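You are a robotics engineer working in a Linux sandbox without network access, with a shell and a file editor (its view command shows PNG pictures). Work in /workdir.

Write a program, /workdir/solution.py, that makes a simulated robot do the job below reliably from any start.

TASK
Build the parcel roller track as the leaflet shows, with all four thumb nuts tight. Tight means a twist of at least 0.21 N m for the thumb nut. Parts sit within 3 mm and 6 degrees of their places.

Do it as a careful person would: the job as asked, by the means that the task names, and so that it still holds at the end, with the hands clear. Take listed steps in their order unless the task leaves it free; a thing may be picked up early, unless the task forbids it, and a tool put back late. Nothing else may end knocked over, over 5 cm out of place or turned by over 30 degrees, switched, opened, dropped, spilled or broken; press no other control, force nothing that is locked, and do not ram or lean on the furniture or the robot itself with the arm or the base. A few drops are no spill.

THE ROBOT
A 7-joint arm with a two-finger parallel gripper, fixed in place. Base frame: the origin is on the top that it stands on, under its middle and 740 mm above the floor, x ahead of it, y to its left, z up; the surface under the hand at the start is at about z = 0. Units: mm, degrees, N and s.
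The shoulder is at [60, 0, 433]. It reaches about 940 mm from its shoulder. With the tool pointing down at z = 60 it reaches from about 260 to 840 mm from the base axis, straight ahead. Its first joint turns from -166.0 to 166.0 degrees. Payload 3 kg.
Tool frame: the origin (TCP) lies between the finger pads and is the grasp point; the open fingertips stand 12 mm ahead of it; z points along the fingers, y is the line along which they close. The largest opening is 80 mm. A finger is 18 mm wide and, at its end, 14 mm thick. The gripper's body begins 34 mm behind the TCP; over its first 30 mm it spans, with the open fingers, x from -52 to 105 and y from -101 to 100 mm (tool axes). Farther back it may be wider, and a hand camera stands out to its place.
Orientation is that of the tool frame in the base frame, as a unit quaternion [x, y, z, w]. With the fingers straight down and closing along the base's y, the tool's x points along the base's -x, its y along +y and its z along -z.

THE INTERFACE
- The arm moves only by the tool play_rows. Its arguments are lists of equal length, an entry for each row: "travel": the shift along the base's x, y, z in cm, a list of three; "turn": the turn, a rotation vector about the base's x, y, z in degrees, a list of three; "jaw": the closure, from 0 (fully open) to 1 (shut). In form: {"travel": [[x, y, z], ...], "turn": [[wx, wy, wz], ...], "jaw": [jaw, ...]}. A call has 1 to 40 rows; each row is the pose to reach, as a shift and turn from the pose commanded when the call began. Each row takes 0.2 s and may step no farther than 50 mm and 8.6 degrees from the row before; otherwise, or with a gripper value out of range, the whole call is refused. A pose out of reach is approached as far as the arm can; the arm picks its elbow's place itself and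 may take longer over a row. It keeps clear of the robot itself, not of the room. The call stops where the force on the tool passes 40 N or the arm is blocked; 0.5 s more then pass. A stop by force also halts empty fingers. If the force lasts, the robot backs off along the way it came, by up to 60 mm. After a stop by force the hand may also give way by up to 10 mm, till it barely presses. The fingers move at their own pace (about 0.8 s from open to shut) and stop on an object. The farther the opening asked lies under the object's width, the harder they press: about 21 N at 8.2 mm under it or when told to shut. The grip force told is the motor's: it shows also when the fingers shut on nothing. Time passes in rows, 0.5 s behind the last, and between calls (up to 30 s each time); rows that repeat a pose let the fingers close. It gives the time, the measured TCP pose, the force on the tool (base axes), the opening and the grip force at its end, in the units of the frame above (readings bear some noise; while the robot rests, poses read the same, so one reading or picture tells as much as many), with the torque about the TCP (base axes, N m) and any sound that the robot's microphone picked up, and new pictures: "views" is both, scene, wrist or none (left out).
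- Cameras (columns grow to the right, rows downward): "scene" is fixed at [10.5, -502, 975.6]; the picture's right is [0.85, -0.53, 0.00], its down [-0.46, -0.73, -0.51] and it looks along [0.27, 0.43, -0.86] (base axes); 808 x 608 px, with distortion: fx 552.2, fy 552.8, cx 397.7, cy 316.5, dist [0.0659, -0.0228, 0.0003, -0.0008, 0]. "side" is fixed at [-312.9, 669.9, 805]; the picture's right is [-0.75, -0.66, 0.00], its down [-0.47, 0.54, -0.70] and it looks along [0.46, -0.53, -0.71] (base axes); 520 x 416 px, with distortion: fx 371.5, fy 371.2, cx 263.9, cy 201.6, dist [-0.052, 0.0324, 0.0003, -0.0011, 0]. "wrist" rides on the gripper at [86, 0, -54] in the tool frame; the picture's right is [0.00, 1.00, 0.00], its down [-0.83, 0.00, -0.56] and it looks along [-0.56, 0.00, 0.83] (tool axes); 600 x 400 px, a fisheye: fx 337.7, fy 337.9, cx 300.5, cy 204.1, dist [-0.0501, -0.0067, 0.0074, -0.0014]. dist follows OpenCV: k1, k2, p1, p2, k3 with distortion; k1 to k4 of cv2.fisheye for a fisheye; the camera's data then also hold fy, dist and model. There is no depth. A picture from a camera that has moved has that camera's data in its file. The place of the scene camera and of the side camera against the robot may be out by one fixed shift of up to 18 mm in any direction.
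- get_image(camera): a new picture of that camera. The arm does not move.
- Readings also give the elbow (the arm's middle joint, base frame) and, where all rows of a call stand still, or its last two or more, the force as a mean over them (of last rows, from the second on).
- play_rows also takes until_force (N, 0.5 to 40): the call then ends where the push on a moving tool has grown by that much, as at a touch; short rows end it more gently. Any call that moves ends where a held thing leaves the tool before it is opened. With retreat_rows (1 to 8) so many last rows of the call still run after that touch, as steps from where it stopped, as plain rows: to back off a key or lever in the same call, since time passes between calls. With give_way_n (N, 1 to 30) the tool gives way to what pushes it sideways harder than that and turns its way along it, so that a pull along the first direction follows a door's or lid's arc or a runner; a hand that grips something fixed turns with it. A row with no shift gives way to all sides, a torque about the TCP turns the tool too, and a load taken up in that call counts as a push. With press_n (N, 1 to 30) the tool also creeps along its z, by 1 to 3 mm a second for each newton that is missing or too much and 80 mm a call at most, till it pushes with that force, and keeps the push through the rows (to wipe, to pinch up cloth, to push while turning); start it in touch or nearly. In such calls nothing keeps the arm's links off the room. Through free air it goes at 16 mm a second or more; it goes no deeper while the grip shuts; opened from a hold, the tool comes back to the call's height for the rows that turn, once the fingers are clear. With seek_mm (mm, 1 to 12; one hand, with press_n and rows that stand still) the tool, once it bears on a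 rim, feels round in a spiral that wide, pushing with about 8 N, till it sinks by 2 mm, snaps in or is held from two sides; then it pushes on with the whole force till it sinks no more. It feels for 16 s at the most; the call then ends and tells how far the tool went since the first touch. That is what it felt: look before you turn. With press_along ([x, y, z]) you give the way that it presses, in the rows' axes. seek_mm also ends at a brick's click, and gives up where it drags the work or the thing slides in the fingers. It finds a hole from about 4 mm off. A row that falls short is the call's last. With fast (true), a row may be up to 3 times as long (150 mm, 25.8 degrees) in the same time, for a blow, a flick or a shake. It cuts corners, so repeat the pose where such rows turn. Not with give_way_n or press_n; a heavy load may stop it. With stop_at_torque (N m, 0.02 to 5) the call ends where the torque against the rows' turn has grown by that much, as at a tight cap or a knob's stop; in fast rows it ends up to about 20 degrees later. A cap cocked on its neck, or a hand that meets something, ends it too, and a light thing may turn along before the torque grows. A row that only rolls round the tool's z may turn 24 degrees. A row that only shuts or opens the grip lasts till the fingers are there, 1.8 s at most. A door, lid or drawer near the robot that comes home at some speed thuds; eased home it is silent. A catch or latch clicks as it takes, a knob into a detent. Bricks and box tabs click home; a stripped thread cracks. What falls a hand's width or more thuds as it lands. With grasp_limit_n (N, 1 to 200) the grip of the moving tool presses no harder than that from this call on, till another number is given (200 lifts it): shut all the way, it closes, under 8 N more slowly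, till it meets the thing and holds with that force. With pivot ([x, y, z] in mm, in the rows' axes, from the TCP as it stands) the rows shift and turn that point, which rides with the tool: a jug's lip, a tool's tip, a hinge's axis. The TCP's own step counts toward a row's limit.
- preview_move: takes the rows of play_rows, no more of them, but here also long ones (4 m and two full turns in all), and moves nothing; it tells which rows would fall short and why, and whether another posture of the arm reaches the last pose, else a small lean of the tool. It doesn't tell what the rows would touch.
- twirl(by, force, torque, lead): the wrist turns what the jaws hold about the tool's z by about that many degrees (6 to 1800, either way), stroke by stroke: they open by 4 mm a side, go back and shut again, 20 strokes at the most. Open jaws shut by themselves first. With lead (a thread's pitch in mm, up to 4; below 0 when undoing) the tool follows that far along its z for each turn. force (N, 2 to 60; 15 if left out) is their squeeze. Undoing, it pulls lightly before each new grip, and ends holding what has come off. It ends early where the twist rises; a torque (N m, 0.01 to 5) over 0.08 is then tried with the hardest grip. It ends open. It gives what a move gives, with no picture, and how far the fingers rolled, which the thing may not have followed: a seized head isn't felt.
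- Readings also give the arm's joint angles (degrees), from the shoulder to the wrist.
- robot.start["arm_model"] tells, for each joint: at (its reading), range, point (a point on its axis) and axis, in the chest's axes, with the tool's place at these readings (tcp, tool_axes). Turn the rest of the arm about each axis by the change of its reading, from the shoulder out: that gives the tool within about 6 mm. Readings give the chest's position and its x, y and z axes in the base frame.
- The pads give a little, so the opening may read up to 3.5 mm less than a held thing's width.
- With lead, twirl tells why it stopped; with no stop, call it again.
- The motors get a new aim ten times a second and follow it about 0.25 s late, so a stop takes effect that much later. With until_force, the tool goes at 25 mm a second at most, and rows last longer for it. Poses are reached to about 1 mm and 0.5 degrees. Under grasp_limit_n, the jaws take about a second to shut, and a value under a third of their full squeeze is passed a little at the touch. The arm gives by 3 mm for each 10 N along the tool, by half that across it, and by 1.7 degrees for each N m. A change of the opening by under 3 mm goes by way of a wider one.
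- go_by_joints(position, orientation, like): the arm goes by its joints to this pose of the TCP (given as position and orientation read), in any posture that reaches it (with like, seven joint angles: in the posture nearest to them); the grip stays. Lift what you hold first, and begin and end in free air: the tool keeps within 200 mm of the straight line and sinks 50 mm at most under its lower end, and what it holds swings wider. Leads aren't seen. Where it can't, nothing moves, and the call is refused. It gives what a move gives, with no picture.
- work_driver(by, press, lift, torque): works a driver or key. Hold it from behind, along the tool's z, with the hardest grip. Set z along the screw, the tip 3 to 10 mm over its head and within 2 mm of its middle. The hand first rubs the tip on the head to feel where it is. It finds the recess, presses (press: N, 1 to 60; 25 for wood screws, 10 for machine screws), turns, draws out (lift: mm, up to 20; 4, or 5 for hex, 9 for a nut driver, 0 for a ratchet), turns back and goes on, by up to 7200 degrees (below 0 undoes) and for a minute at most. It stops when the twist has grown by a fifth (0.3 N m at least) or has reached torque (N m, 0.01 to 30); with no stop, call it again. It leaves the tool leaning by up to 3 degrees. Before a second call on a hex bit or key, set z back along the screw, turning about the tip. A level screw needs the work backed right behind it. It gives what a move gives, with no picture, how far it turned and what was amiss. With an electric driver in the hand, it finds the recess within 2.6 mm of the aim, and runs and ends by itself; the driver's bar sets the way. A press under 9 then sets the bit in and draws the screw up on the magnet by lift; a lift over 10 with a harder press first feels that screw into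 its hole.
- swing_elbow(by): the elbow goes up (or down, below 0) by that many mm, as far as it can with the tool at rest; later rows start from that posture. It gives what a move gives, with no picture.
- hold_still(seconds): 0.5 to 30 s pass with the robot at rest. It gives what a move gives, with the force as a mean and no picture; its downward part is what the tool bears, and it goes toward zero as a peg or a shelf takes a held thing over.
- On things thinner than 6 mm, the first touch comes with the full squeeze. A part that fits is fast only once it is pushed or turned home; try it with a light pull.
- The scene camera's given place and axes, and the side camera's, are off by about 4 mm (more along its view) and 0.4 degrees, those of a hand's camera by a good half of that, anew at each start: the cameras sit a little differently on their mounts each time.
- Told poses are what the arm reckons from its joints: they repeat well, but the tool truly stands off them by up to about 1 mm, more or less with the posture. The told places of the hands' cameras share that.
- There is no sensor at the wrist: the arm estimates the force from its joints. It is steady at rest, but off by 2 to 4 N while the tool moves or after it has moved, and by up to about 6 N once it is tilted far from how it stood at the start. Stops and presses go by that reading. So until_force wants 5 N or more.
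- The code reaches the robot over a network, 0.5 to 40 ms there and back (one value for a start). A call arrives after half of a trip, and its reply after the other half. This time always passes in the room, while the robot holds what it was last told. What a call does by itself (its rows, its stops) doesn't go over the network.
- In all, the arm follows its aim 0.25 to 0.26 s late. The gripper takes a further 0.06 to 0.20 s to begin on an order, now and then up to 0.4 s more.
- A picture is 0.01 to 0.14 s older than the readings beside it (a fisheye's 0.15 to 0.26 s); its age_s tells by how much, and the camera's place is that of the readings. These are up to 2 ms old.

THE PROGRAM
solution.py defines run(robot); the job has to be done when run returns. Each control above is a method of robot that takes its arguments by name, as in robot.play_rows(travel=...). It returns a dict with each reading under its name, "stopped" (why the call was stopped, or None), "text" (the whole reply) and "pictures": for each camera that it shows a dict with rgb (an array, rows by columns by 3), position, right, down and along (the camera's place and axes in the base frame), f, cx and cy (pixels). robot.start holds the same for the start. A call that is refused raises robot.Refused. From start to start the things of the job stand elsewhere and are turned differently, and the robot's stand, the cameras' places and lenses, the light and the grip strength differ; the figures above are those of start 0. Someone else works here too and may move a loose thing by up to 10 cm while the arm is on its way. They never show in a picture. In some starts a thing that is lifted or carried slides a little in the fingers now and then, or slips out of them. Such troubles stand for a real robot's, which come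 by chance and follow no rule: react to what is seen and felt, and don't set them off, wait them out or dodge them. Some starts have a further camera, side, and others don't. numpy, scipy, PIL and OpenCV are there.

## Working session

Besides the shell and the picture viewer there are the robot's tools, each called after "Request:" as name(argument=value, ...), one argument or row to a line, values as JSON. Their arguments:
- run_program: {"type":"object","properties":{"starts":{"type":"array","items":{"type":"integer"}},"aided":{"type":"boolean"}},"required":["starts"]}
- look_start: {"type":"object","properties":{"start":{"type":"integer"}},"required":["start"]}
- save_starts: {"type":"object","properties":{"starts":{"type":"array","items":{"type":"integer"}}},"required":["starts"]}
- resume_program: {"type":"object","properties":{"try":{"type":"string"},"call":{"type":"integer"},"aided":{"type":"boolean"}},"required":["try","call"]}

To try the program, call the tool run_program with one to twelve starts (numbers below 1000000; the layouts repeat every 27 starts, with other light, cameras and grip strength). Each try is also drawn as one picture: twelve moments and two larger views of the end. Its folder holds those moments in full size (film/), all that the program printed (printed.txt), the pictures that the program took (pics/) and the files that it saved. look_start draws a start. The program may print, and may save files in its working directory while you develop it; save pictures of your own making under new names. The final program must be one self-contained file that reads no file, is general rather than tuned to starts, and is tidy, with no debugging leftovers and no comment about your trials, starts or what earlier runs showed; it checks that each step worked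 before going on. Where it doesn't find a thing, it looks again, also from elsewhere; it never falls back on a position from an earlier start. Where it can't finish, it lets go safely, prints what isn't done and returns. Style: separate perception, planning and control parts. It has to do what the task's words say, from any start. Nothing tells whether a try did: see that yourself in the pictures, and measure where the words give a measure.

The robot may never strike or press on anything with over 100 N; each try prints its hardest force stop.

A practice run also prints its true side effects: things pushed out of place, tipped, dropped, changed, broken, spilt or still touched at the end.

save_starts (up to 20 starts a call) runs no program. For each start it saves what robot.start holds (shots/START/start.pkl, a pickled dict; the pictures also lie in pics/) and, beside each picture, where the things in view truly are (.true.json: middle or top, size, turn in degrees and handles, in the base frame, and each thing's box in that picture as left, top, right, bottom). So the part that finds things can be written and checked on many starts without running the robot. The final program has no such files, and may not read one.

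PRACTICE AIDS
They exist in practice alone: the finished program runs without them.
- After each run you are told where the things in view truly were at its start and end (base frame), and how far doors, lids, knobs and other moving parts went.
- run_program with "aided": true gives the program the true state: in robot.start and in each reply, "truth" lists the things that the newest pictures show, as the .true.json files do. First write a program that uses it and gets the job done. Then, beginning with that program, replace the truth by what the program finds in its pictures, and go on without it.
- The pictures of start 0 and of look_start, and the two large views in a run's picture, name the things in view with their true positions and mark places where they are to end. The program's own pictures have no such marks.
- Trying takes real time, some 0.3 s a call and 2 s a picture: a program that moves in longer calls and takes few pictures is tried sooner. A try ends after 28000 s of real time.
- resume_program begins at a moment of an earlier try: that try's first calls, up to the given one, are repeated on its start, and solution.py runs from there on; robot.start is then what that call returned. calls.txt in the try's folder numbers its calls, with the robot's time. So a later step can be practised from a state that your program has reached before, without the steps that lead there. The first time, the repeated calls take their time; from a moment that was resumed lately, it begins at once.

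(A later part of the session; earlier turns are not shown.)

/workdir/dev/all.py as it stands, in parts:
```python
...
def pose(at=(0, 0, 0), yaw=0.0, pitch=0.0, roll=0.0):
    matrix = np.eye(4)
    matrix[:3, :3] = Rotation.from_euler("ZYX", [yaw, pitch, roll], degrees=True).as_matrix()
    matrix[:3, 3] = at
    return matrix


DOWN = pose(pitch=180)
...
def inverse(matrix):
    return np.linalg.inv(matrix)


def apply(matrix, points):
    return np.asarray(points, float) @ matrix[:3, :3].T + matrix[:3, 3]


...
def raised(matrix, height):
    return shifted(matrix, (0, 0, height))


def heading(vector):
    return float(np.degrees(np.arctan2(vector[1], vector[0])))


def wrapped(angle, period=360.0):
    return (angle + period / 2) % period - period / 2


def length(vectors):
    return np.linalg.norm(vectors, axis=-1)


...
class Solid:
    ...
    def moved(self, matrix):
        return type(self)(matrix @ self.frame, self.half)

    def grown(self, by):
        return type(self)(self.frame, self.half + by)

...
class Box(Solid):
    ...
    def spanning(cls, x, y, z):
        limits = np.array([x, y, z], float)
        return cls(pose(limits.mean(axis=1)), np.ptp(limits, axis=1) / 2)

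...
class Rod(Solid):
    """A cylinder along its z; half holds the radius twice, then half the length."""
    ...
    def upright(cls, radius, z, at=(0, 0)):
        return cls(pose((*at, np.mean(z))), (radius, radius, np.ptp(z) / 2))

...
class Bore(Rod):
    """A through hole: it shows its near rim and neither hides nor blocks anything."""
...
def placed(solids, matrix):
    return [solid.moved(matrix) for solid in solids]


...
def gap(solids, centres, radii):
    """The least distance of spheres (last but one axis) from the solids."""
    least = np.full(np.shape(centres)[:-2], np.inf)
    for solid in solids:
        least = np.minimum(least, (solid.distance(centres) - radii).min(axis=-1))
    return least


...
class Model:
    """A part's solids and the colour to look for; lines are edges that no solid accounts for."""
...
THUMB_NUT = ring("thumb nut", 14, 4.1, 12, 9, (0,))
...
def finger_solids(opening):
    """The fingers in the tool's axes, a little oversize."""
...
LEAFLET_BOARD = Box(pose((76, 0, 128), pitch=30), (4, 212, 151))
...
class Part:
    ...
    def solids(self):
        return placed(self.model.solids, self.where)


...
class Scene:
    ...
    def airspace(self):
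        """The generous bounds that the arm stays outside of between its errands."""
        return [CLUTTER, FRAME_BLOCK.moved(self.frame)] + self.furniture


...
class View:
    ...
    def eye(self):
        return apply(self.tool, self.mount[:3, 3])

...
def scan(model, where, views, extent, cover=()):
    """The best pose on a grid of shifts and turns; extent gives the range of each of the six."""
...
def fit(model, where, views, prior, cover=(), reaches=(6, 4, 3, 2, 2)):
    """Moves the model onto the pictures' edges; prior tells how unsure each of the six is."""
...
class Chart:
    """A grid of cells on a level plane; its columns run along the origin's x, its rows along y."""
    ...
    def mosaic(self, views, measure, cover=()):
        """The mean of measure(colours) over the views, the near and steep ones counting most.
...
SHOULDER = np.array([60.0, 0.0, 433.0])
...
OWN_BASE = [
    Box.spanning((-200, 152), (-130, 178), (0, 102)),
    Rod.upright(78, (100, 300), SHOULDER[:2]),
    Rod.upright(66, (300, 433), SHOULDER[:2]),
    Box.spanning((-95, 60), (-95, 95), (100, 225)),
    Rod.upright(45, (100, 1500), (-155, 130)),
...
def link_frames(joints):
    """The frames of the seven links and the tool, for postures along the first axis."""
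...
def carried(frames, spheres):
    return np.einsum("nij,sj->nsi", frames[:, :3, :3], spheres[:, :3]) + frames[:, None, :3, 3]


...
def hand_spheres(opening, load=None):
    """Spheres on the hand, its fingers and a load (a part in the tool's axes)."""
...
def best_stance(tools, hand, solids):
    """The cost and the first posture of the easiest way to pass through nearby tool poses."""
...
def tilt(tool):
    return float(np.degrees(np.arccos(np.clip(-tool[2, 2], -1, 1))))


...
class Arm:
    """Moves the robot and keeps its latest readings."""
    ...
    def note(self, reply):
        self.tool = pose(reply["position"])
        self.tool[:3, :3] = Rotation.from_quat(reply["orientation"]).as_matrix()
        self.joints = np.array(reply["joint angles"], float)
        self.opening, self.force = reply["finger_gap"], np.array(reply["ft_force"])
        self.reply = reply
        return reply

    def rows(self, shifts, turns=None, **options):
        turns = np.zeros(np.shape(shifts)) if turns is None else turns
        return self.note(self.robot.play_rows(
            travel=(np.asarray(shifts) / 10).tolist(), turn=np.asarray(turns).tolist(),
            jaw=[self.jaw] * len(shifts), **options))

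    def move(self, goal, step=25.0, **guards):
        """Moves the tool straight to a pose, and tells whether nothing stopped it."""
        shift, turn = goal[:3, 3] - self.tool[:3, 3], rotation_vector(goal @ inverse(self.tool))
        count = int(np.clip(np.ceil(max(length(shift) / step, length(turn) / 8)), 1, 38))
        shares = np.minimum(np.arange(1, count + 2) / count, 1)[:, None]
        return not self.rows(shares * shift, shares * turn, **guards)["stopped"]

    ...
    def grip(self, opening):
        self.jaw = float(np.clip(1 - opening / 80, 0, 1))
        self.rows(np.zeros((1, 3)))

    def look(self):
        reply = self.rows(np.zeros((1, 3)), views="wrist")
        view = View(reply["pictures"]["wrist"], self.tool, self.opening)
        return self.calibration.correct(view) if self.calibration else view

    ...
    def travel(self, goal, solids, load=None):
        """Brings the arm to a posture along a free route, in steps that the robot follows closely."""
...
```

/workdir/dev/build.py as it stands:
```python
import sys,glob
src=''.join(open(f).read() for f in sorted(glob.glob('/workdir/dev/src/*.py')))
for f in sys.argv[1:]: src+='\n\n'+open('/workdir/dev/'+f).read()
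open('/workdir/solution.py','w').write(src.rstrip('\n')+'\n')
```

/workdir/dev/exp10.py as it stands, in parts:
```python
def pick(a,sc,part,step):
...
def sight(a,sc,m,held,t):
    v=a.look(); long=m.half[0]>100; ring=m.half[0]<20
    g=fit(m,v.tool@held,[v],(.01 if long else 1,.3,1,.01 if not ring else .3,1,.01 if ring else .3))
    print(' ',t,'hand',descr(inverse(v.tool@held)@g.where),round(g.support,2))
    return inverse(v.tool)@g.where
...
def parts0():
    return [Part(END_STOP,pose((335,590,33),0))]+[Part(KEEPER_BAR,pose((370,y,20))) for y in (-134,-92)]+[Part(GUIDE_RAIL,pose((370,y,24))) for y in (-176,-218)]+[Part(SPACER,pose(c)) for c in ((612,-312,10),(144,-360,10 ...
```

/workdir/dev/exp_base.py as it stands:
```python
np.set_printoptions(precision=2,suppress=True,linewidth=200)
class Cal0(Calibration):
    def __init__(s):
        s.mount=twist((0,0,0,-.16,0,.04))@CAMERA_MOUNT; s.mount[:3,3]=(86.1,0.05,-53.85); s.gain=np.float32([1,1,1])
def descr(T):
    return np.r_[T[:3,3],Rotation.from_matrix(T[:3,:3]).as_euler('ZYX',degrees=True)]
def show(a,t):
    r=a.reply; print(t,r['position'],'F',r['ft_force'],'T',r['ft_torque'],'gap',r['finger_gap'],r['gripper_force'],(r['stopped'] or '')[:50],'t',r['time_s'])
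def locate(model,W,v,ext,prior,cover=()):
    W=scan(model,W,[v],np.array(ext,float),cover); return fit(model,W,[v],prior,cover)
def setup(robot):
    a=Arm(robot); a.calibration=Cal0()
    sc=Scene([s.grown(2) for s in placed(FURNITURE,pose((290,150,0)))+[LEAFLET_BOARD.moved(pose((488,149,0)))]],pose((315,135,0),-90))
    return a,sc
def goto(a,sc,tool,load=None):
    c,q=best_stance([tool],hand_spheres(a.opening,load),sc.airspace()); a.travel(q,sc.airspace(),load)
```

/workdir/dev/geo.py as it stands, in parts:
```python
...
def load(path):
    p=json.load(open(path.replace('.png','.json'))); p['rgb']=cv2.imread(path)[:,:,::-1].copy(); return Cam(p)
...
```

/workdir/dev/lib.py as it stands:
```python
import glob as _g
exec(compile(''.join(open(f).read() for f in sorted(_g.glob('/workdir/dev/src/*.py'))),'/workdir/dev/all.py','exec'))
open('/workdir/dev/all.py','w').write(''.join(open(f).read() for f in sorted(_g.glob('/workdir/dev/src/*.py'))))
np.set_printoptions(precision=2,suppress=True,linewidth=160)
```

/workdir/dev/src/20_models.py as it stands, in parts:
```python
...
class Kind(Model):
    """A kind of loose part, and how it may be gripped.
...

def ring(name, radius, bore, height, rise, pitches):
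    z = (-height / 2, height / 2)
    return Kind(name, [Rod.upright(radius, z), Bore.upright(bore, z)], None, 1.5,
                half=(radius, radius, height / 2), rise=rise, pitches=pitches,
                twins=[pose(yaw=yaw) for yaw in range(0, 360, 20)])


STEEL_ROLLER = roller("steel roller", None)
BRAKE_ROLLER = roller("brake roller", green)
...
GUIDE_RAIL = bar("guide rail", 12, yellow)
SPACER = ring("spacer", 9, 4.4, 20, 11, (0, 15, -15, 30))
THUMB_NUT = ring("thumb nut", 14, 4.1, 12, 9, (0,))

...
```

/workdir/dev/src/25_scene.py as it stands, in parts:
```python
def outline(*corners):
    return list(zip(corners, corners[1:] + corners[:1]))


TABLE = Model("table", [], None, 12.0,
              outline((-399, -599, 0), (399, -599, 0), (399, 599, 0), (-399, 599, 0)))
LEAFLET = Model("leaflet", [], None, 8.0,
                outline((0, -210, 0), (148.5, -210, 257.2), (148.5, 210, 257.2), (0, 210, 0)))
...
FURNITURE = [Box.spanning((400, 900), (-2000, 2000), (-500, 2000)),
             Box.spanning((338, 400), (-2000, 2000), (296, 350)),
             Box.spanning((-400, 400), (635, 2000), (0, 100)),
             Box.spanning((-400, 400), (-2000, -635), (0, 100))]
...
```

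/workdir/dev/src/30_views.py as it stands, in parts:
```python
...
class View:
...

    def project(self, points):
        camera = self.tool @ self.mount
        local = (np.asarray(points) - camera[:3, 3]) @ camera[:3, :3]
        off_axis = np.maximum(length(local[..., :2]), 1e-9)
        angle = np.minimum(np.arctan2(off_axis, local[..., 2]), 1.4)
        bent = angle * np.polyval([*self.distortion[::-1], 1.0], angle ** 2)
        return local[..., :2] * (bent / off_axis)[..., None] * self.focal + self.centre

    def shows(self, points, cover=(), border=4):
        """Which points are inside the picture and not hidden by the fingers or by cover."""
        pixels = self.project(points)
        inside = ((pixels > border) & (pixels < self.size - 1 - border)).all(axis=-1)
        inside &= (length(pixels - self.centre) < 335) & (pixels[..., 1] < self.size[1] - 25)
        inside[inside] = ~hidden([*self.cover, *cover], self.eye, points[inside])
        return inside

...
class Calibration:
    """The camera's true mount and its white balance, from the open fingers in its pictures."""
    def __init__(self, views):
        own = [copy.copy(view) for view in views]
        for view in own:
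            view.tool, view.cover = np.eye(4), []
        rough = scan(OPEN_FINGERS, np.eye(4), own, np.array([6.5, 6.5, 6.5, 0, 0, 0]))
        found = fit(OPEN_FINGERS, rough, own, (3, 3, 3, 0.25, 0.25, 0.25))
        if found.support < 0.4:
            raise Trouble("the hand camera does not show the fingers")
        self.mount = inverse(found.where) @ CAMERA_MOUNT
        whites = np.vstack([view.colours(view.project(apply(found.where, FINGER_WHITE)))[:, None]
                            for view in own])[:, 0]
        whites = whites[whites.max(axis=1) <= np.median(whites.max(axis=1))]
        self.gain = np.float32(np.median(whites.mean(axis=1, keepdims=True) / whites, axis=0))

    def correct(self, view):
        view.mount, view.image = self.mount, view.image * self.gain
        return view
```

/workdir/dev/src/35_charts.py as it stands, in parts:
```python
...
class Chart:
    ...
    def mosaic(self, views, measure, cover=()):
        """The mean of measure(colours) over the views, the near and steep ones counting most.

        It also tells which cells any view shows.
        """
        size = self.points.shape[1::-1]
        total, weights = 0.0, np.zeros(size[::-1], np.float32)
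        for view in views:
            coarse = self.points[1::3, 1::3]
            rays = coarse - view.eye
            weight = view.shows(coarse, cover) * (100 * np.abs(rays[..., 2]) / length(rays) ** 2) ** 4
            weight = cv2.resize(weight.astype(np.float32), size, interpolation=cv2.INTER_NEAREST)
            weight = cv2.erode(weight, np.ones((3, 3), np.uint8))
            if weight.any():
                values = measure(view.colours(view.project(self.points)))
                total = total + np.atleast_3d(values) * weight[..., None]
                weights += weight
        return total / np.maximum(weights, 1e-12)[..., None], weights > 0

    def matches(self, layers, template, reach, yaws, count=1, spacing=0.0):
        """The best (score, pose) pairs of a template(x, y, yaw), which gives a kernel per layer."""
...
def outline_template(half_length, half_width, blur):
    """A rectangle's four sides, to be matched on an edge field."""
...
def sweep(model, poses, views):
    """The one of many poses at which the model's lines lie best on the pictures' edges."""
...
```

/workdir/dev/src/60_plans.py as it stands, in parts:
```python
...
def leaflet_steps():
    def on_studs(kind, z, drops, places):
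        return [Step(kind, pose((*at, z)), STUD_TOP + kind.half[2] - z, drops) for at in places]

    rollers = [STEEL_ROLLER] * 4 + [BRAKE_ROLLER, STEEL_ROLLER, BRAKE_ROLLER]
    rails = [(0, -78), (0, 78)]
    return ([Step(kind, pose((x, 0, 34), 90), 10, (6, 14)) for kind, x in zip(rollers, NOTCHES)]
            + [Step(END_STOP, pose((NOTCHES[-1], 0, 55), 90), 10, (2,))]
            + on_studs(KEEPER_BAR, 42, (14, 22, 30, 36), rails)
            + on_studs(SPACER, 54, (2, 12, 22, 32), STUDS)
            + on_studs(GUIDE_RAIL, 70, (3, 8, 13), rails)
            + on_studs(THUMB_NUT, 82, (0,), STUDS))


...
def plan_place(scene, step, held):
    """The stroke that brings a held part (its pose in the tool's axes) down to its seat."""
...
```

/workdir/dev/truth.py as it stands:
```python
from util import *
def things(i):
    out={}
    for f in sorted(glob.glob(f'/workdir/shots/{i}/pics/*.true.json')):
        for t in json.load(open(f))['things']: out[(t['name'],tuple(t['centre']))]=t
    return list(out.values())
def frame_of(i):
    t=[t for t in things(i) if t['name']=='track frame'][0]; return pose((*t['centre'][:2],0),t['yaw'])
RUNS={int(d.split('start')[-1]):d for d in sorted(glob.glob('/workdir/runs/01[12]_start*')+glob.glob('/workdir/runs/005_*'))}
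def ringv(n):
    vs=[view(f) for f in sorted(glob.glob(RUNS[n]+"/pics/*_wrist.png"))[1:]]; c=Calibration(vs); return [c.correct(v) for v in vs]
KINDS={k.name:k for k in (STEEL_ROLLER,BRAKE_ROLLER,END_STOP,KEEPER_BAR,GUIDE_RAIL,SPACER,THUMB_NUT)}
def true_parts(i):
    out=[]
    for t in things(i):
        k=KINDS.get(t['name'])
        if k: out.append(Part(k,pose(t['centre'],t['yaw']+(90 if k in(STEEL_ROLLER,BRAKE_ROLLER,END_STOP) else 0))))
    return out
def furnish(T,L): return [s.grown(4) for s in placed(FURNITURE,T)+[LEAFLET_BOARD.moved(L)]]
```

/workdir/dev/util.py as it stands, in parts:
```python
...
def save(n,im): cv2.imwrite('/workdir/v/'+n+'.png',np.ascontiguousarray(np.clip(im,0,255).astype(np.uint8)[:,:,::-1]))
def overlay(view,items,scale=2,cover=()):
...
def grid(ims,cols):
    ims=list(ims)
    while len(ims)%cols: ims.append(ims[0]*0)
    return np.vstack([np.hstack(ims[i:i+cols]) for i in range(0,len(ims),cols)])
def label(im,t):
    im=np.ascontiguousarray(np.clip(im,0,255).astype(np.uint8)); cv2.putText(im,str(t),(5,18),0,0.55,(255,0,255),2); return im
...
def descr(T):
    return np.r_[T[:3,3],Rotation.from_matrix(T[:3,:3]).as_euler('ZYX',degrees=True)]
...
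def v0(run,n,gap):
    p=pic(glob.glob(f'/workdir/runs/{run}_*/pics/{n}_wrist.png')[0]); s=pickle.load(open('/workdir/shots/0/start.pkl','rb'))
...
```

View /workdir/v/a.png

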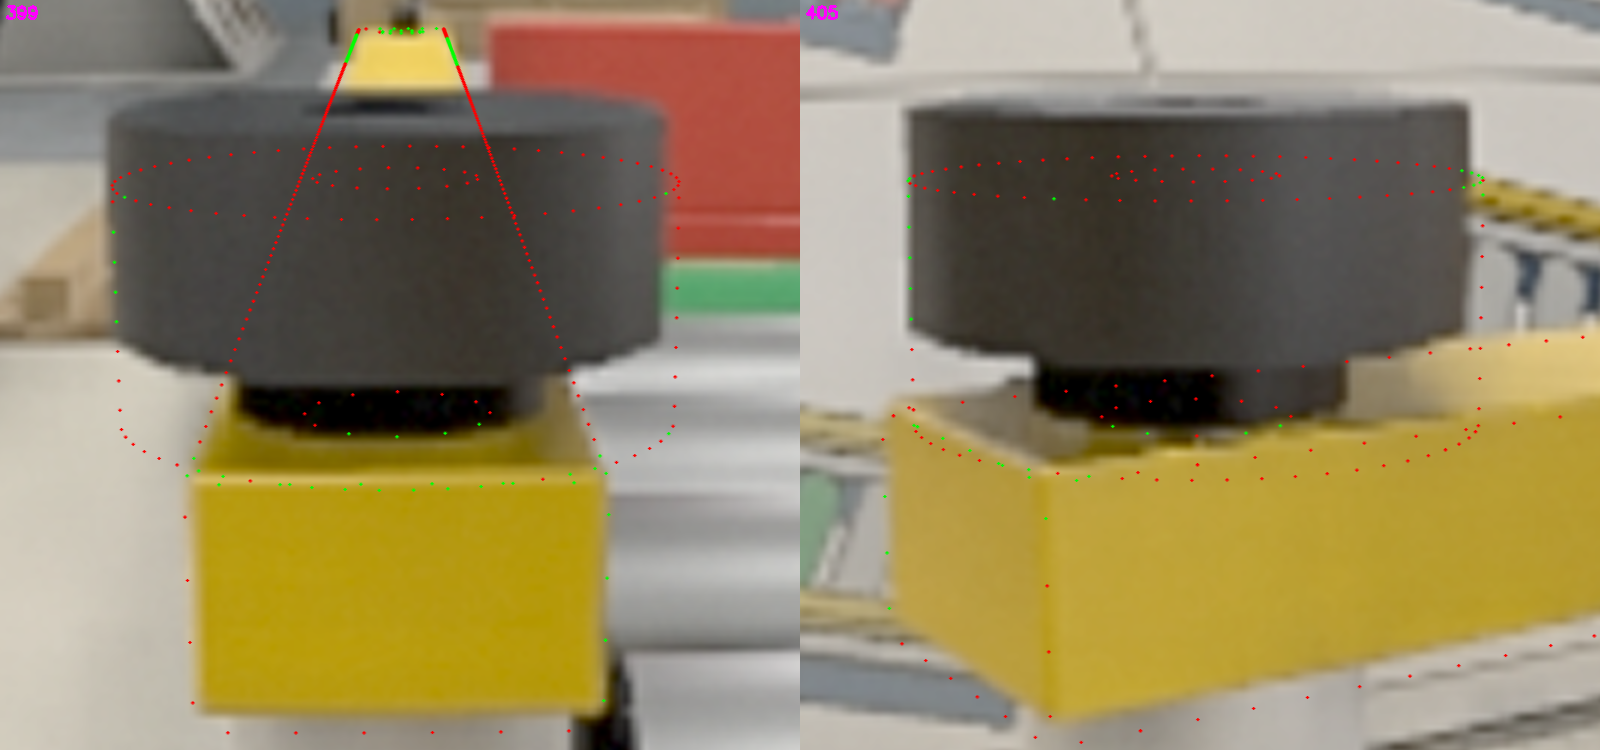

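```bash
cd /workdir/dev
cat > exp15.py <<'E'
def run(robot):
    a,sc=setup(robot); y0=heading(a.tool[:3,0]); base=set(a.reply)
    def roll(d,n,t,look=False):
        out=[]
        for k in range(n):
            a.rows(np.zeros((2,3)),[(0,0,-d)]*2,**({'views':'wrist'} if look else {})); out.append((round(float(wrapped(y0-heading(a.tool[:3,0])))),a.reply['ft_torque'][2],a.opening))
            if set(a.reply)-base: print({k:a.reply[k] for k in set(a.reply)-base})
        print(t,out,a.force,a.joints)
    a.grip(40); roll(-8,4,'free back'); roll(5,12,'free fwd'); roll(-20,3,'free back'); roll(2,1,'')
    a.grip(0); a.rows(np.zeros((3,3))); show(a,'grip'); roll(5,12,'fwd',True); a.grip(40); a.look()
E
python3 build.py exp_base.py exp10.py exp15.py
```

```text
(no output)
```

Request:
resume_program(
  try="026_start0",
  call=339,
)

```text
start 0: the program ran to its end; ended at 718 s after 37 calls; force stops 0; side effects: none; picture: runs/029_start0/film.png
truly, at the start (base frame, mm): track frame middle [315.0, 135.0, 45.0], turned -90.0 degrees; steel roller middle [93.0, 267.0, 15.0], turned 166.0 degrees; steel roller middle [260.0, 450.0, 23.0], turned 0.0 degrees; steel roller middle [65.0, 454.0, 15.0], turned -20.0 degrees; steel roller middle [360.0, 450.0, 23.0], turned 0.0 degrees; brake roller middle [460.0, 450.0, 23.0], turned 0.0 degrees; steel roller middle [410.0, 450.0, 23.0], turned 0.0 degrees; brake roller middle [606.0, 499.0, 15.0], turned 113.0 degrees; end stop middle [335.0, 590.0, 33.0], turned -90.0 degrees; keeper bar middle [370.0, -92.0, 20.0], turned 0.0 degrees; guide rail middle [370.0, -176.0, 24.0], turned 0.0 degrees; keeper bar middle [370.0, -134.0, 20.0], turned 0.0 degrees; guide rail middle [370.0, -218.0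, 24.0], turned 0.0 degrees; spacer middle [612.0, -312.0, 10.0], turned 106.0 degrees; spacer middle [144.0, -360.0, 10.0], turned -75.0 degrees; spacer middle [347.0, -298.0, 18.0], turned 135.0 degrees
truly, at the end (base frame, mm): track frame middle [315.0, 135.0, 45.0], turned -90.0 degrees; steel roller middle [93.0, 267.0, 15.0], turned 166.0 degrees; steel roller middle [314.0, 275.0, 34.0], turned -90.0 degrees; steel roller middle [314.0, 150.0, 34.0], turned 90.0 degrees; steel roller middle [314.0, 233.0, 34.0], turned -90.0 degrees; brake roller middle [314.0, 107.0, 34.0], turned -90.0 degrees; steel roller middle [314.0, 192.0, 34.0], turned -90.0 degrees; brake roller middle [606.0, 499.0, 15.0], turned 113.0 degrees; end stop middle [313.0, -12.0, 55.0], turned -90.0 degrees; keeper bar middle [393.0, 135.0, 42.0], turned 90.0 degrees; guide rail middle [237.0, 136.0, 70.0], turned -90.0 degrees; keeper bar middle [237.0, 136.0, 42.0], turned -90.0 degrees; guide rail middle [392.0, 135.0, 70.0], turned 90.0 degrees; spacer middle [237.0, 308.0, 54.0], turned -8.0 degrees; spacer middle [393.0, 307.0, 54.0], turned -119.0 degrees; spacer middle [236.0, -36.0, 54.0], turned -126.0 degrees
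free back [(-8, -0.02, 40.6), (-16, 0.04, 40.6), (-24, 0.07, 40.6), (-32, 0.04, 40.6)] [-0.8 -0.4  1.3] [ 36.5  29.9   3.6 142.  -14.    7.9   0.4]
free fwd [(-27, 0.1, 40.6), (-22, 0.09, 40.6), (-17, -0.04, 40.6), (-12, 0.05, 40.6), (-7, 0.07, 40.6), (-2, -0.06, 40.6), (3, 0.03, 40.6), (8, -0.09, 40.6), (13, -0.07, 40.6), (18, 0.0, 40.6), (23, -0.03, 40.6), (28, 0.1, 40.6)] [ 1.1  0.8 -0.1] [ 48.2  29.8  -3.5 142.1   9.8   8.1  42.1]
free back [(8, 0.07, 40.6), (-12, -0.01, 40.6), (-32, 0.03, 40.6)] [0.5 0.6 0.3] [ 36.6  29.8   3.3 142.1 -14.3   7.8   0.6]
 [(-30, 0.05, 40.6)] [0.2 0.4 1. ] [ 36.9  29.8   3.2 142.1 -13.5   7.8   1.8]
grip [392.9, 306.5, 91.6] F [-0.4, -0.3, 0.7] T [0.13, 0.01, 0.11] gap 26.9 20.7  t 704.2
fwd [(-26, 0.36, 27.3), (-20, 0.18, 27.3), (-15, 0.09, 27.3), (-10, 0.08, 26.9), (-5, -0.12, 26.1), (0, -0.08, 25.4), (4, 0.32, 25.4), (9, 0.5, 25.7), (14, 0.3, 26.5), (19, 0.11, 26.9), (24, 0.07, 27.3), (30, 0.07, 27.3)] [-0.2  1.   1. ] [ 48.6  29.8  -3.6 142.1  10.7   7.8  43.7]
```

```bash
cd /workdir/dev
python3 - <<'E'
import re
p='src/20_models.py'; s=open(p).read()
a=s.index('def ring(name'); b=s.index('STEEL_ROLLER =')
s=s[:a]+'''def ring(name, solids, bore, rise, pitches):
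    """A part that goes over a stud; the first of its solids is the widest and the uppermost."""
    radius, top = solids[0].half[0], solids[0].frame[2, 3] + solids[0].half[2]
    return Kind(name, solids + [Bore.upright(bore, (-top, top))], None, 1.5,
                half=(radius, radius, top), rise=rise, pitches=pitches,
                twins=[pose(yaw=yaw) for yaw in range(0, 360, 20)])


'''+s[b:]
s=s.replace('SPACER = ring("spacer", 9, 4.4, 20, 11, (0, 15, -15, 30))','SPACER = ring("spacer", [Rod.upright(9, (-10, 10))], 4.4, 11, (0, 15, -15, 30))')
s=s.replace('THUMB_NUT = ring("thumb nut", 14, 4.1, 12, 9, (0,))','THUMB_NUT = ring("thumb nut", [Rod.upright(13.8, (-3.5, 7.5)), Rod.upright(8, (-7.5, -3.5))],\n                 4.1, 10.5, (0,))')
open(p,'w').write(s)
p='src/60_plans.py'; s=open(p).read(); s=s.replace('THUMB_NUT, 82,','THUMB_NUT, 83.5,'); open(p,'w').write(s)
E
sed -i 's/((443,-5,6),(339,-414,6),(491,-385,6),(272,-293,14))/((443,-5,7.5),(339,-414,7.5),(491,-385,7.5),(272,-293,15.5))/' exp10.py
cat > exp16.py <<'E'
def run(robot):
    a,sc=setup(robot); sc.frame=pose((314.4,135.0,0),-90.08); steps=leaflet_steps(); sc.built=[Part(s.kind,s.seat) for s in steps[:16]]; sc.loose=parts0()[-3:]
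    a.grip(50); a.move(raised(a.tool,70))
    st=steps[18]; m=st.kind; print(apply(sc.frame,st.seat[:3,3])); held=pick(a,sc,sc.loose[0],st)
    e=plan_place(sc,st,held); a.travel(e.joints,sc.airspace(),Part(m,held)); print('  place',round(e.cost,1),e.joints.round(),e.drop)
    held=sight(a,sc,m,held,'hover'); at=lambda h: raised(sc.frame@e.seat,h)@inverse(held)
    a.move(at(st.entry+2)); show(a,'entry')
    a.rows(np.zeros((2,3)),press_n=6,seek_mm=4); show(a,'seek'); a.look(); print(a.reply['text'])
    for k in range(4):
        r=a.note(robot.twirl(by=1800,lead=1.25,torque=0.33,force=25)); show(a,'twirl'); print(r['stopped'],a.joints, {k:v for k,v in r.items() if k in('fingers rolled','strokes')}); a.jaw=.5; a.look()
        if r['stopped']: break
E
python3 build.py exp_base.py exp10.py exp16.py
```

```text
(no output)
```

Request:
resume_program(
  try="026_start0",
  call=339,
)

```text
start 0: the program ran to its end; ended at 960 s after 28 calls; force stops 0; side effects: none; picture: runs/030_start0/film.png
truly, at the start (base frame, mm): track frame middle [315.0, 135.0, 45.0], turned -90.0 degrees; steel roller middle [93.0, 267.0, 15.0], turned 166.0 degrees; steel roller middle [260.0, 450.0, 23.0], turned 0.0 degrees; steel roller middle [65.0, 454.0, 15.0], turned -20.0 degrees; steel roller middle [360.0, 450.0, 23.0], turned 0.0 degrees; brake roller middle [460.0, 450.0, 23.0], turned 0.0 degrees; steel roller middle [410.0, 450.0, 23.0], turned 0.0 degrees; brake roller middle [606.0, 499.0, 15.0], turned 113.0 degrees; end stop middle [335.0, 590.0, 33.0], turned -90.0 degrees; keeper bar middle [370.0, -92.0, 20.0], turned 0.0 degrees; guide rail middle [370.0, -176.0, 24.0], turned 0.0 degrees; keeper bar middle [370.0, -134.0, 20.0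], turned 0.0 degrees; guide rail middle [370.0, -218.0, 24.0], turned 0.0 degrees; spacer middle [612.0, -312.0, 10.0], turned 106.0 degrees; spacer middle [144.0, -360.0, 10.0], turned -75.0 degrees; spacer middle [347.0, -298.0, 18.0], turned 135.0 degrees
truly, at the end (base frame, mm): track frame middle [315.0, 135.0, 45.0], turned -90.0 degrees; steel roller middle [93.0, 267.0, 15.0], turned 166.0 degrees; steel roller middle [314.0, 275.0, 34.0], turned -90.0 degrees; steel roller middle [314.0, 150.0, 34.0], turned 90.0 degrees; steel roller middle [314.0, 233.0, 34.0], turned -90.0 degrees; brake roller middle [314.0, 107.0, 34.0], turned -90.0 degrees; steel roller middle [314.0, 192.0, 34.0], turned -90.0 degrees; brake roller middle [606.0, 499.0, 15.0], turned 113.0 degrees; end stop middle [314.0, -12.0, 55.0], turned -90.0 degrees; keeper bar middle [393.0, 135.0, 42.0], turned 90.0 degrees; guide rail middle [237.0, 136.0, 70.0], turned -90.0 degrees; keeper bar middle [237.0, 136.0, 42.0], turned -90.0 degrees; guide rail middle [393.0, 135.0, 70.0], turned 90.0 degrees; spacer middle [237.0, 308.0, 54.0], turned -8.0 degrees; spacer middle [393.0, 307.0, 54.0], turned -119.0 degrees; spacer middle [236.0, -36.0, 54.0], turned -126.0 degrees
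[236.16 -36.89  83.5 ]
thumb nut [ 340.19 -415.14    7.4     0.     -0.      0.  ] 0.72 cost 5.9 [-56.  32.   0. 134.  -1.  14.  44.]
  gap 26.5
  place 4.4 [ -26.   14.   -2.  165. -144.   -1.  -54.] 0
  hover hand [ 0.32  0.06  0.03  0.   -0.14 -0.04] 0.69
entry [236.2, -36.5, 110.3] F [0.7, -0.1, 1.3] T [0.14, 0.2, 0.06] gap 26.5 20.8  t 708.6
seek [235.3, -36.3, 101.6] F [1.5, -0.2, 1.6] T [0.04, 0.28, 0.03] gap 25.4 21.0 stopped in row 2: it sank and bears again, or is h t 714.2
time_s: 714.9
position: [235.3, -36.3, 101.6]
orientation: [0.996, -0.084, 0.004, -0.001]
ft_force: [1.8, 0.2, 1.3]
mean force: [1.73, 0.23, 1.51]
ft_torque: [0.04, 0.27, 0.05]
finger_gap: 25.4
gripper_force: 20.6
joint angles: [-36.7, 21.4, 8.4, 163.0, -149.3, 5.4, -49.7]
elbow: [220.9, -105.0, 696.9]
joints allow a turn about the tool's z of: [50.0, -40.0]
chest position: [-0.1, 0.0, 433.1]
chest axes: [[1.0, 0.0, 0.0], [0.0, 1.0, 0.0], [0.0, 0.0, 1.0]]
twirl [236.1, -36.2, 101.0] F [1.3, 0.8, 1.1] T [-0.16, 0.3, 0.09] gap 39.4 0.0  t 775.0
None [ -50.2   21.8   16.5  165.3 -139.     9.1  -34.6] {'fingers rolled': 360.0, 'strokes': 8}
twirl [235.6, -36.2, 101.2] F [0.6, -0.3, 0.8] T [0.14, 0.12, 0.13] gap 39.4 0.0  t 835.5
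None [ -51.    21.8   16.8  165.6 -137.6    9.2  -35.6] {'fingers rolled': 330.0, 'strokes': 7}
twirl [236.0, -36.6, 101.3] F [-1.0, -0.3, 0.6] T [-0.05, -0.03, 0.0] gap 39.4 0.1  t 895.7
None [ -51.6   21.7   17.4  165.7 -137.6    9.7  -35.7] {'fingers rolled': 330.0, 'strokes': 7}
twirl [236.5, -36.8, 100.4] F [0.5, -0.4, 0.4] T [0.04, 0.28, 0.15] gap 39.8 0.1  t 959.1
None [ -52.7   22.    18.1  165.7 -138.    10.   -34.8] {'fingers rolled': 420.0, 'strokes': 7}
```

```bash
cd /workdir/dev; python3 - <<'E'
from util import *
ims=[]
for r,f in [(r,f) for r in ('030',) for f in sorted(glob.glob(f'/workdir/runs/{r}_start0/pics/*_wrist.png'))[-5:]]:
    n=f.split('/')[-1][:3]
    v=v0(r,n,40); W=pose((236.3,-36.7,88)); v.cover=v.cover[1::2]
    W=scan(THUMB_NUT,W,[v],np.array([.5,.5,6,0,0,0.])); g=fit(THUMB_NUT,W,[v],(.3,.3,3,0,0,0)); print(n,descr(g.where),g.support,v.tool[:3,3])
    ims.append(label(overlay(v,[(THUMB_NUT,g.where)],2)[400:800,400:800],n))
ims.append(cv2.resize(cv2.imread('/workdir/runs/030_start0/film.png')[600:1000,50:590,::-1][:, 70:470],(400,400)))
save('a',grid(ims,3))
E
tail -12 /workdir/runs/030_start0/calls.txt
```

```text
413 [235.69 -36.47  91.27   0.    -0.    -0.  ] 0.60164230419396 [235.26 -36.28 101.53]
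416 [235.64 -36.01  90.01   0.    -0.    -0.  ] 0.6681850709605996 [235.97 -35.77 100.84]
419 [235.55 -36.06  88.99   0.    -0.    -0.  ] 0.6629696565389785 [235.6  -35.78 101.12]
422 [235.68 -35.97  87.72   0.    -0.    -0.  ] 0.6643871579208506 [235.89 -36.11 101.07]
425 [235.9  -36.06  86.2    0.    -0.    -0.  ] 0.6603569047333283 [236.39 -36.57 100.29]
356 707.7 s play_rows
357 708.6 s play_rows
358 714.2 s play_rows
359 714.9 s play_rows
360 775.0 s twirl
361 775.8 s play_rows
362 835.5 s twirl
363 836.2 s play_rows
364 895.7 s twirl
365 896.4 s play_rows
366 959.1 s twirl
367 959.9 s play_rows
```

View /workdir/v/a.png

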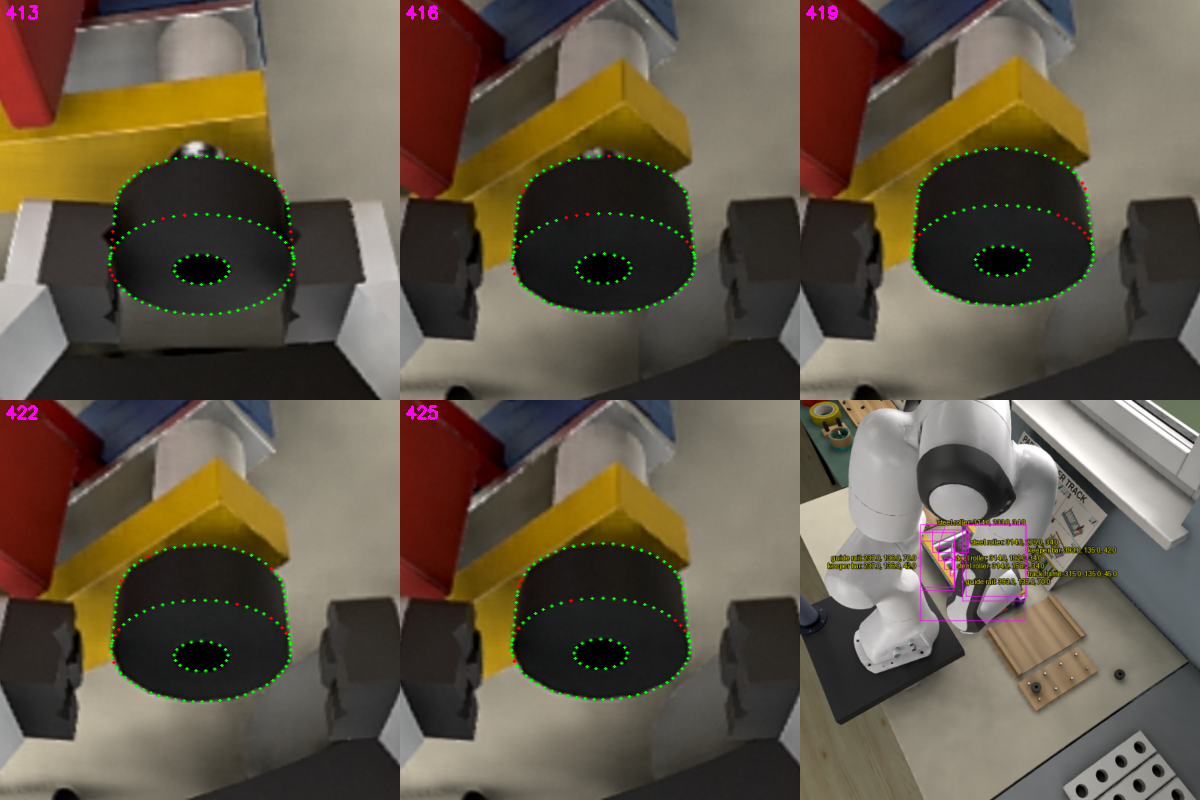

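```bash
cd /workdir/dev
grep -n "380" exp*.py | head -5; cat > t15.py <<'E'
from truth import *
import sys
rooms=pickle.load(open('rooms.pkl','rb')); ims=[]
for n in map(int,sys.argv[1:]):
    vs=ringv(n); T,L=rooms[n]; T=T@pose((8,0,0))
    if not ims: print([ (v.eye.round(), (v.tool@v.mount)[:3,2].round(2)) for v in vs])
    ch=Chart(raised(T,12),(400,600),1.5); m,seen=ch.mosaic(vs,lambda c:c,OWN_BASE+[LEAFLET_BOARD.moved(L)])
    ims.append(label(m,n))
save('a',grid(ims,len(ims)))
E
python3 t15.py 27 31 50
```

```text
exp4.py:7:        T=pose(SHOULDER*(1,1,0),az)@pose((380,0,330),0,15)@DOWN
exp5.py:4:    T=pose((380,170,170))@DOWN
[(array([ 59., 313., 404.]), array([-0.  ,  0.33, -0.94])), (array([281., 222., 404.]), array([ 0.23,  0.23, -0.95])), (array([373.,   2., 404.]), array([ 0.32,  0.01, -0.95])), (array([ 283., -220.,  405.]), array([ 0.23, -0.23, -0.95])), (array([  63., -312.,  405.]), array([-0.  , -0.33, -0.95]))]
```

View /workdir/v/a.png

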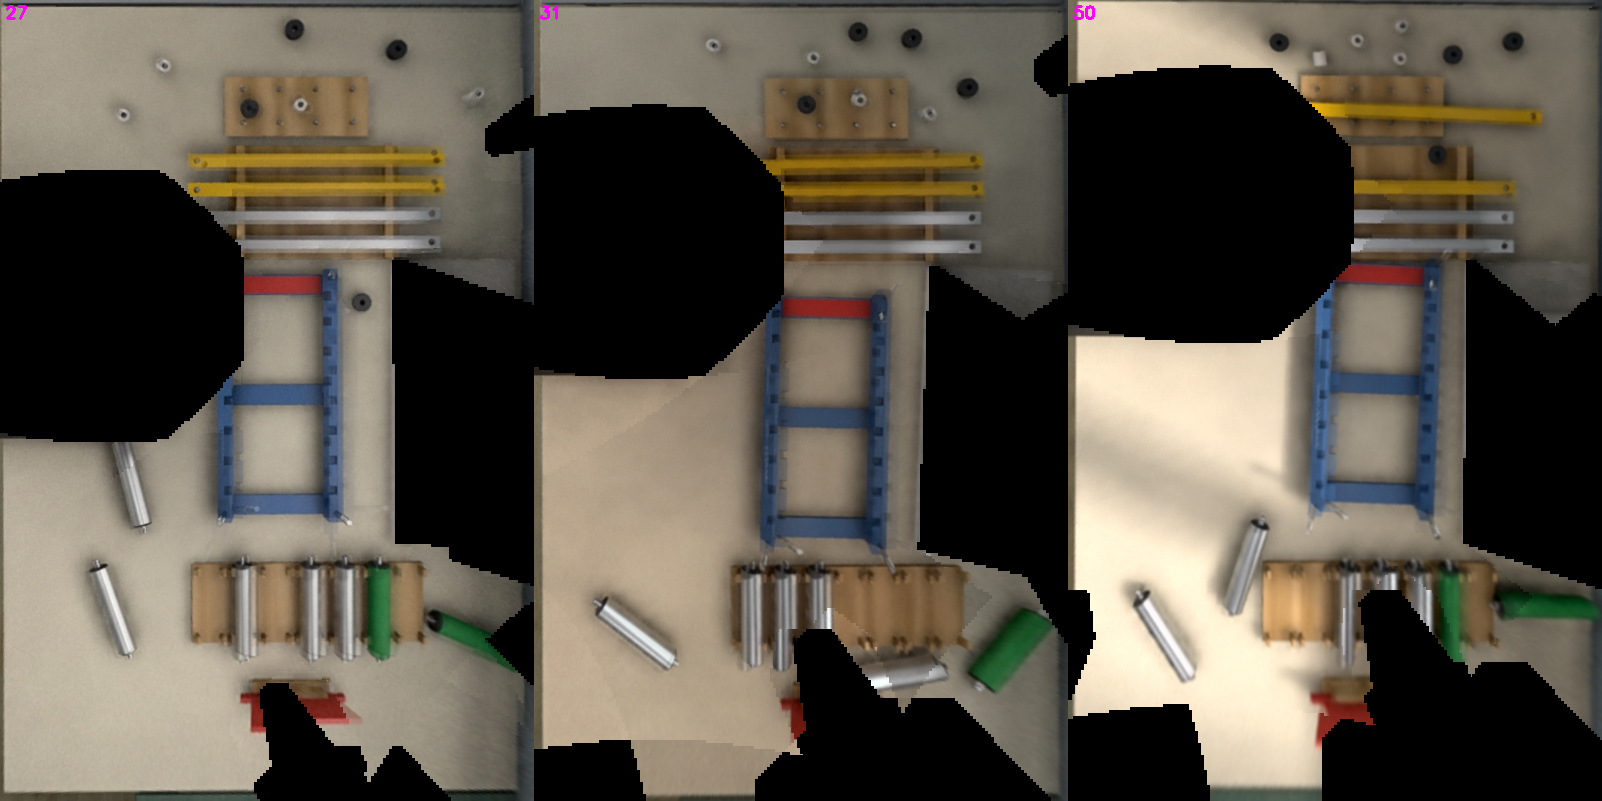

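```bash
cd /workdir/dev; cat > src/40_room.py <<'E'
# ======================================================================================
# Perception: the room and the frame
# ======================================================================================

@dataclass
class Room:
    table: np.ndarray
    leaflet: np.ndarray

    @property
    def furniture(self):
        solids = placed(FURNITURE, self.table) + [LEAFLET_BOARD.moved(self.leaflet)]
        return [solid.grown(2) for solid in solids]

    @property
    def cover(self):
        """What hides the table from the camera."""
        return OWN_BASE + self.furniture[1:2] + self.furniture[-1:]

    def on_table(self, points):
        return (np.abs(apply(inverse(self.table), points)[..., :2]) < TABLE_HALF).all(axis=-1)


def find_room(views):
    """The table by its outline, and the leaflet that stands at its far side."""
    chart = Chart(pose((300, 0, 0)), (760, 1000), 8)
    edges, _ = chart.mosaic(views, edge_field, OWN_BASE)
    (_, table), = chart.matches(edges, outline_template(*TABLE_HALF, 7), 730, np.arange(-90, 90, 1.5))
    if (table[:3, 3] - SHOULDER) @ table[:3, 0] < 0:
        table = table @ pose(yaw=180)
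    table = scan(TABLE, table, views, np.array([12, 12, 0, 0, 0, 1.2]), OWN_BASE)
    table = fit(TABLE, table, views, (8, 8, 0, 0, 0, 1), OWN_BASE)
    stands = np.array([pose((x, y, 0), yaw) for x, y, yaw in itertools.product(
        range(110, 270, 7), range(-300, 300, 9), range(-8, 9, 2))])
    leaflet = scan(LEAFLET, sweep(LEAFLET, table.where @ stands, views), views,
                   np.array([6, 6, 0, 0, 2, 1.5]))
    leaflet = fit(LEAFLET, leaflet, views, (5, 5, 2, 0, 2, 1))
    if min(table.support, leaflet.support) < 0.15:
        return None
    return Room(table.where, leaflet.where)


E
python3 - <<'E'
p='src/25_scene.py'; s=open(p).read()
s=s.replace('''TABLE = Model("table", [], None, 12.0,
              outline((-399, -599, 0), (399, -599, 0), (399, 599, 0), (-399, 599, 0)))''','''TABLE_HALF = (399, 599)
TABLE = Model("table", [], None, 12.0, outline(*[
    (x * TABLE_HALF[0], y * TABLE_HALF[1], 0) for x, y in ((-1, -1), (1, -1), (1, 1), (-1, 1))]))''')
open(p,'w').write(s)
p='src/30_views.py'; s=open(p).read()
s=s.replace('''    def project(self, points):''','''    def from_pose(self, tool):
        """The same camera at another pose of the tool, to tell what it would show there."""
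        other = copy.copy(self)
        other.tool, other.cover = tool, placed(finger_solids(80), tool)
        return other

    def sharpness(self, points):
        """A measure of how near and how steeply the camera looks down on the points."""
        rays = points - self.eye
        return 100 * np.abs(rays[..., 2]) / length(rays) ** 2

    def project(self, points):''')
s=s.replace('''        own = [copy.copy(view) for view in views]
        for view in own:
            view.tool, view.cover = np.eye(4), []
''','''        own = [view.from_pose(np.eye(4)) for view in views]
        for view in own:
            view.cover = []
''')
open(p,'w').write(s)
p='src/35_charts.py'; s=open(p).read()
s=s.replace('''            rays = coarse - view.eye
            weight = view.shows(coarse, cover) * (100 * np.abs(rays[..., 2]) / length(rays) ** 2) ** 4
''','''            weight = view.shows(coarse, cover) * view.sharpness(coarse) ** 8
''').replace('np.maximum(weights, 1e-12)','np.maximum(weights, 1e-20)')
open(p,'w').write(s)
E
cat > src/58_lookouts.py <<'E'
# ======================================================================================
# Planning: where to look from
# ======================================================================================

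def lookout(bearing, radius, height, pitch):
    return pose(SHOULDER * (1, 1, 0), bearing) @ pose((radius, 0, height), pitch=pitch) @ DOWN


def first_lookouts(offset=0.0):
    """High poses near the robot, which are safe before anything is known of the room."""
    return [lookout(bearing + offset, 380, 330, 15) for bearing in (90, 45, 0, -45, -90)]


def plan_survey(room, views, count):
    """Postures for further pictures, which show best what the views have shown least."""
    cells = Chart(room.table, TABLE_HALF, 40).points.reshape(-1, 3)

    def merit(view):
        return view.shows(cells, room.cover) * (view.sharpness(cells) / 0.27) ** 4

    seen = sum(merit(view) for view in views)
    tools = [lookout(*place) for place in itertools.product(
        range(-120, 121, 15), range(340, 741, 80), (240,), (10, 32))]
    merits = np.array([merit(views[0].from_pose(tool)) for tool in tools])
    chosen, hand = [], hand_spheres(80)
    while len(chosen) < count and merits.any():
        best = np.log((seen + merits + 0.08) / (seen + 0.08)).sum(axis=1).argmax()
        if gap(room.furniture, carried(tools[best][None], hand), hand[:, 3])[0] > 30:
            effort, joints = best_stance([tools[best]], hand, room.furniture)
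            if effort < 4:
                chosen.append(joints)
                seen = seen + merits[best]
        merits[best] = 0
    return sorted(chosen, key=lambda joints: joints[0])


E
cat > exp17.py <<'E'
import pickle
def run(robot):
    a=Arm(robot); a.grip(80); vs=[]; low=[Box.spanning((-2000,2000),(-2000,2000),(-500,200))]
    for T in first_lookouts():
        a.travel(best_stance([T],hand_spheres(80),low)[1],low); vs.append(a.look())
    a.calibration=Calibration(vs); vs=[a.calibration.correct(v) for v in vs]
    room=find_room(vs); air=[Box.spanning((-2000,2000),(-2000,2000),(-500,100))]+room.furniture
    for q in plan_survey(room,vs,9):
        a.travel(q,air); vs.append(a.look())
    for v in vs: v.image=np.clip(v.image/a.calibration.gain+.5,0,255).astype(np.uint8)
    pickle.dump(dict(table=room.table,leaflet=room.leaflet,gain=a.calibration.gain,views=[{k:x for k,x in v.__dict__.items() if k!='cover'} for v in vs]),open('survey.pkl','wb'))
E
python3 - <<'E'
from truth import *
for n in (27,31,47):
    vs=ringv(n); t=time.time(); room=find_room(vs); t1=time.time(); qs=plan_survey(room,vs,9); print(n,descr(room.table),descr(room.leaflet),t1-t,time.time()-t1)
    print([tuple(link_frames(q)[-1][0][:2,3].round().astype(int).tolist())+(round(tilt(link_frames(q)[-1][0])),) for q in qs])
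E
python3 build.py exp17.py
```

```text
27 [293.53 143.04  -0.    -0.13  -0.     0.  ] [481.86 145.89  -0.19   0.18   0.33   0.  ] 2.6603665351867676 0.27266526222229004
[(148, -328, 32), (470, -410, 32), (493, -250, 10), (388, -88, 32), (300, 240, 32), (430, 641, 10), (390, 572, 32), (60, 580, 32), (60, 420, 32)]
31 [294.67 239.41  -0.     0.16   0.     0.  ] [471.28 248.     4.57   2.79  -0.15   0.02] 2.188011407852173 0.2633669376373291
[(148, -328, 32), (493, -250, 32), (400, 0, 32), (354, 170, 32), (430, 641, 10), (390, 572, 10), (169, 406, 32), (231, 638, 32), (60, 660, 32)]
47 [382.5  -36.48   0.   -44.98   0.     0.  ] [ 517.48 -171.      5.82  -44.96   -0.11   -0.  ] 2.1579225063323975 0.27065300941467285
[(-28, -328, 32), (189, -483, 10), (189, -483, 32), (400, 0, 32), (354, 170, 32), (775, 192, 10), (698, 171, 32), (632, 330, 32), (527, 467, 32)]
```

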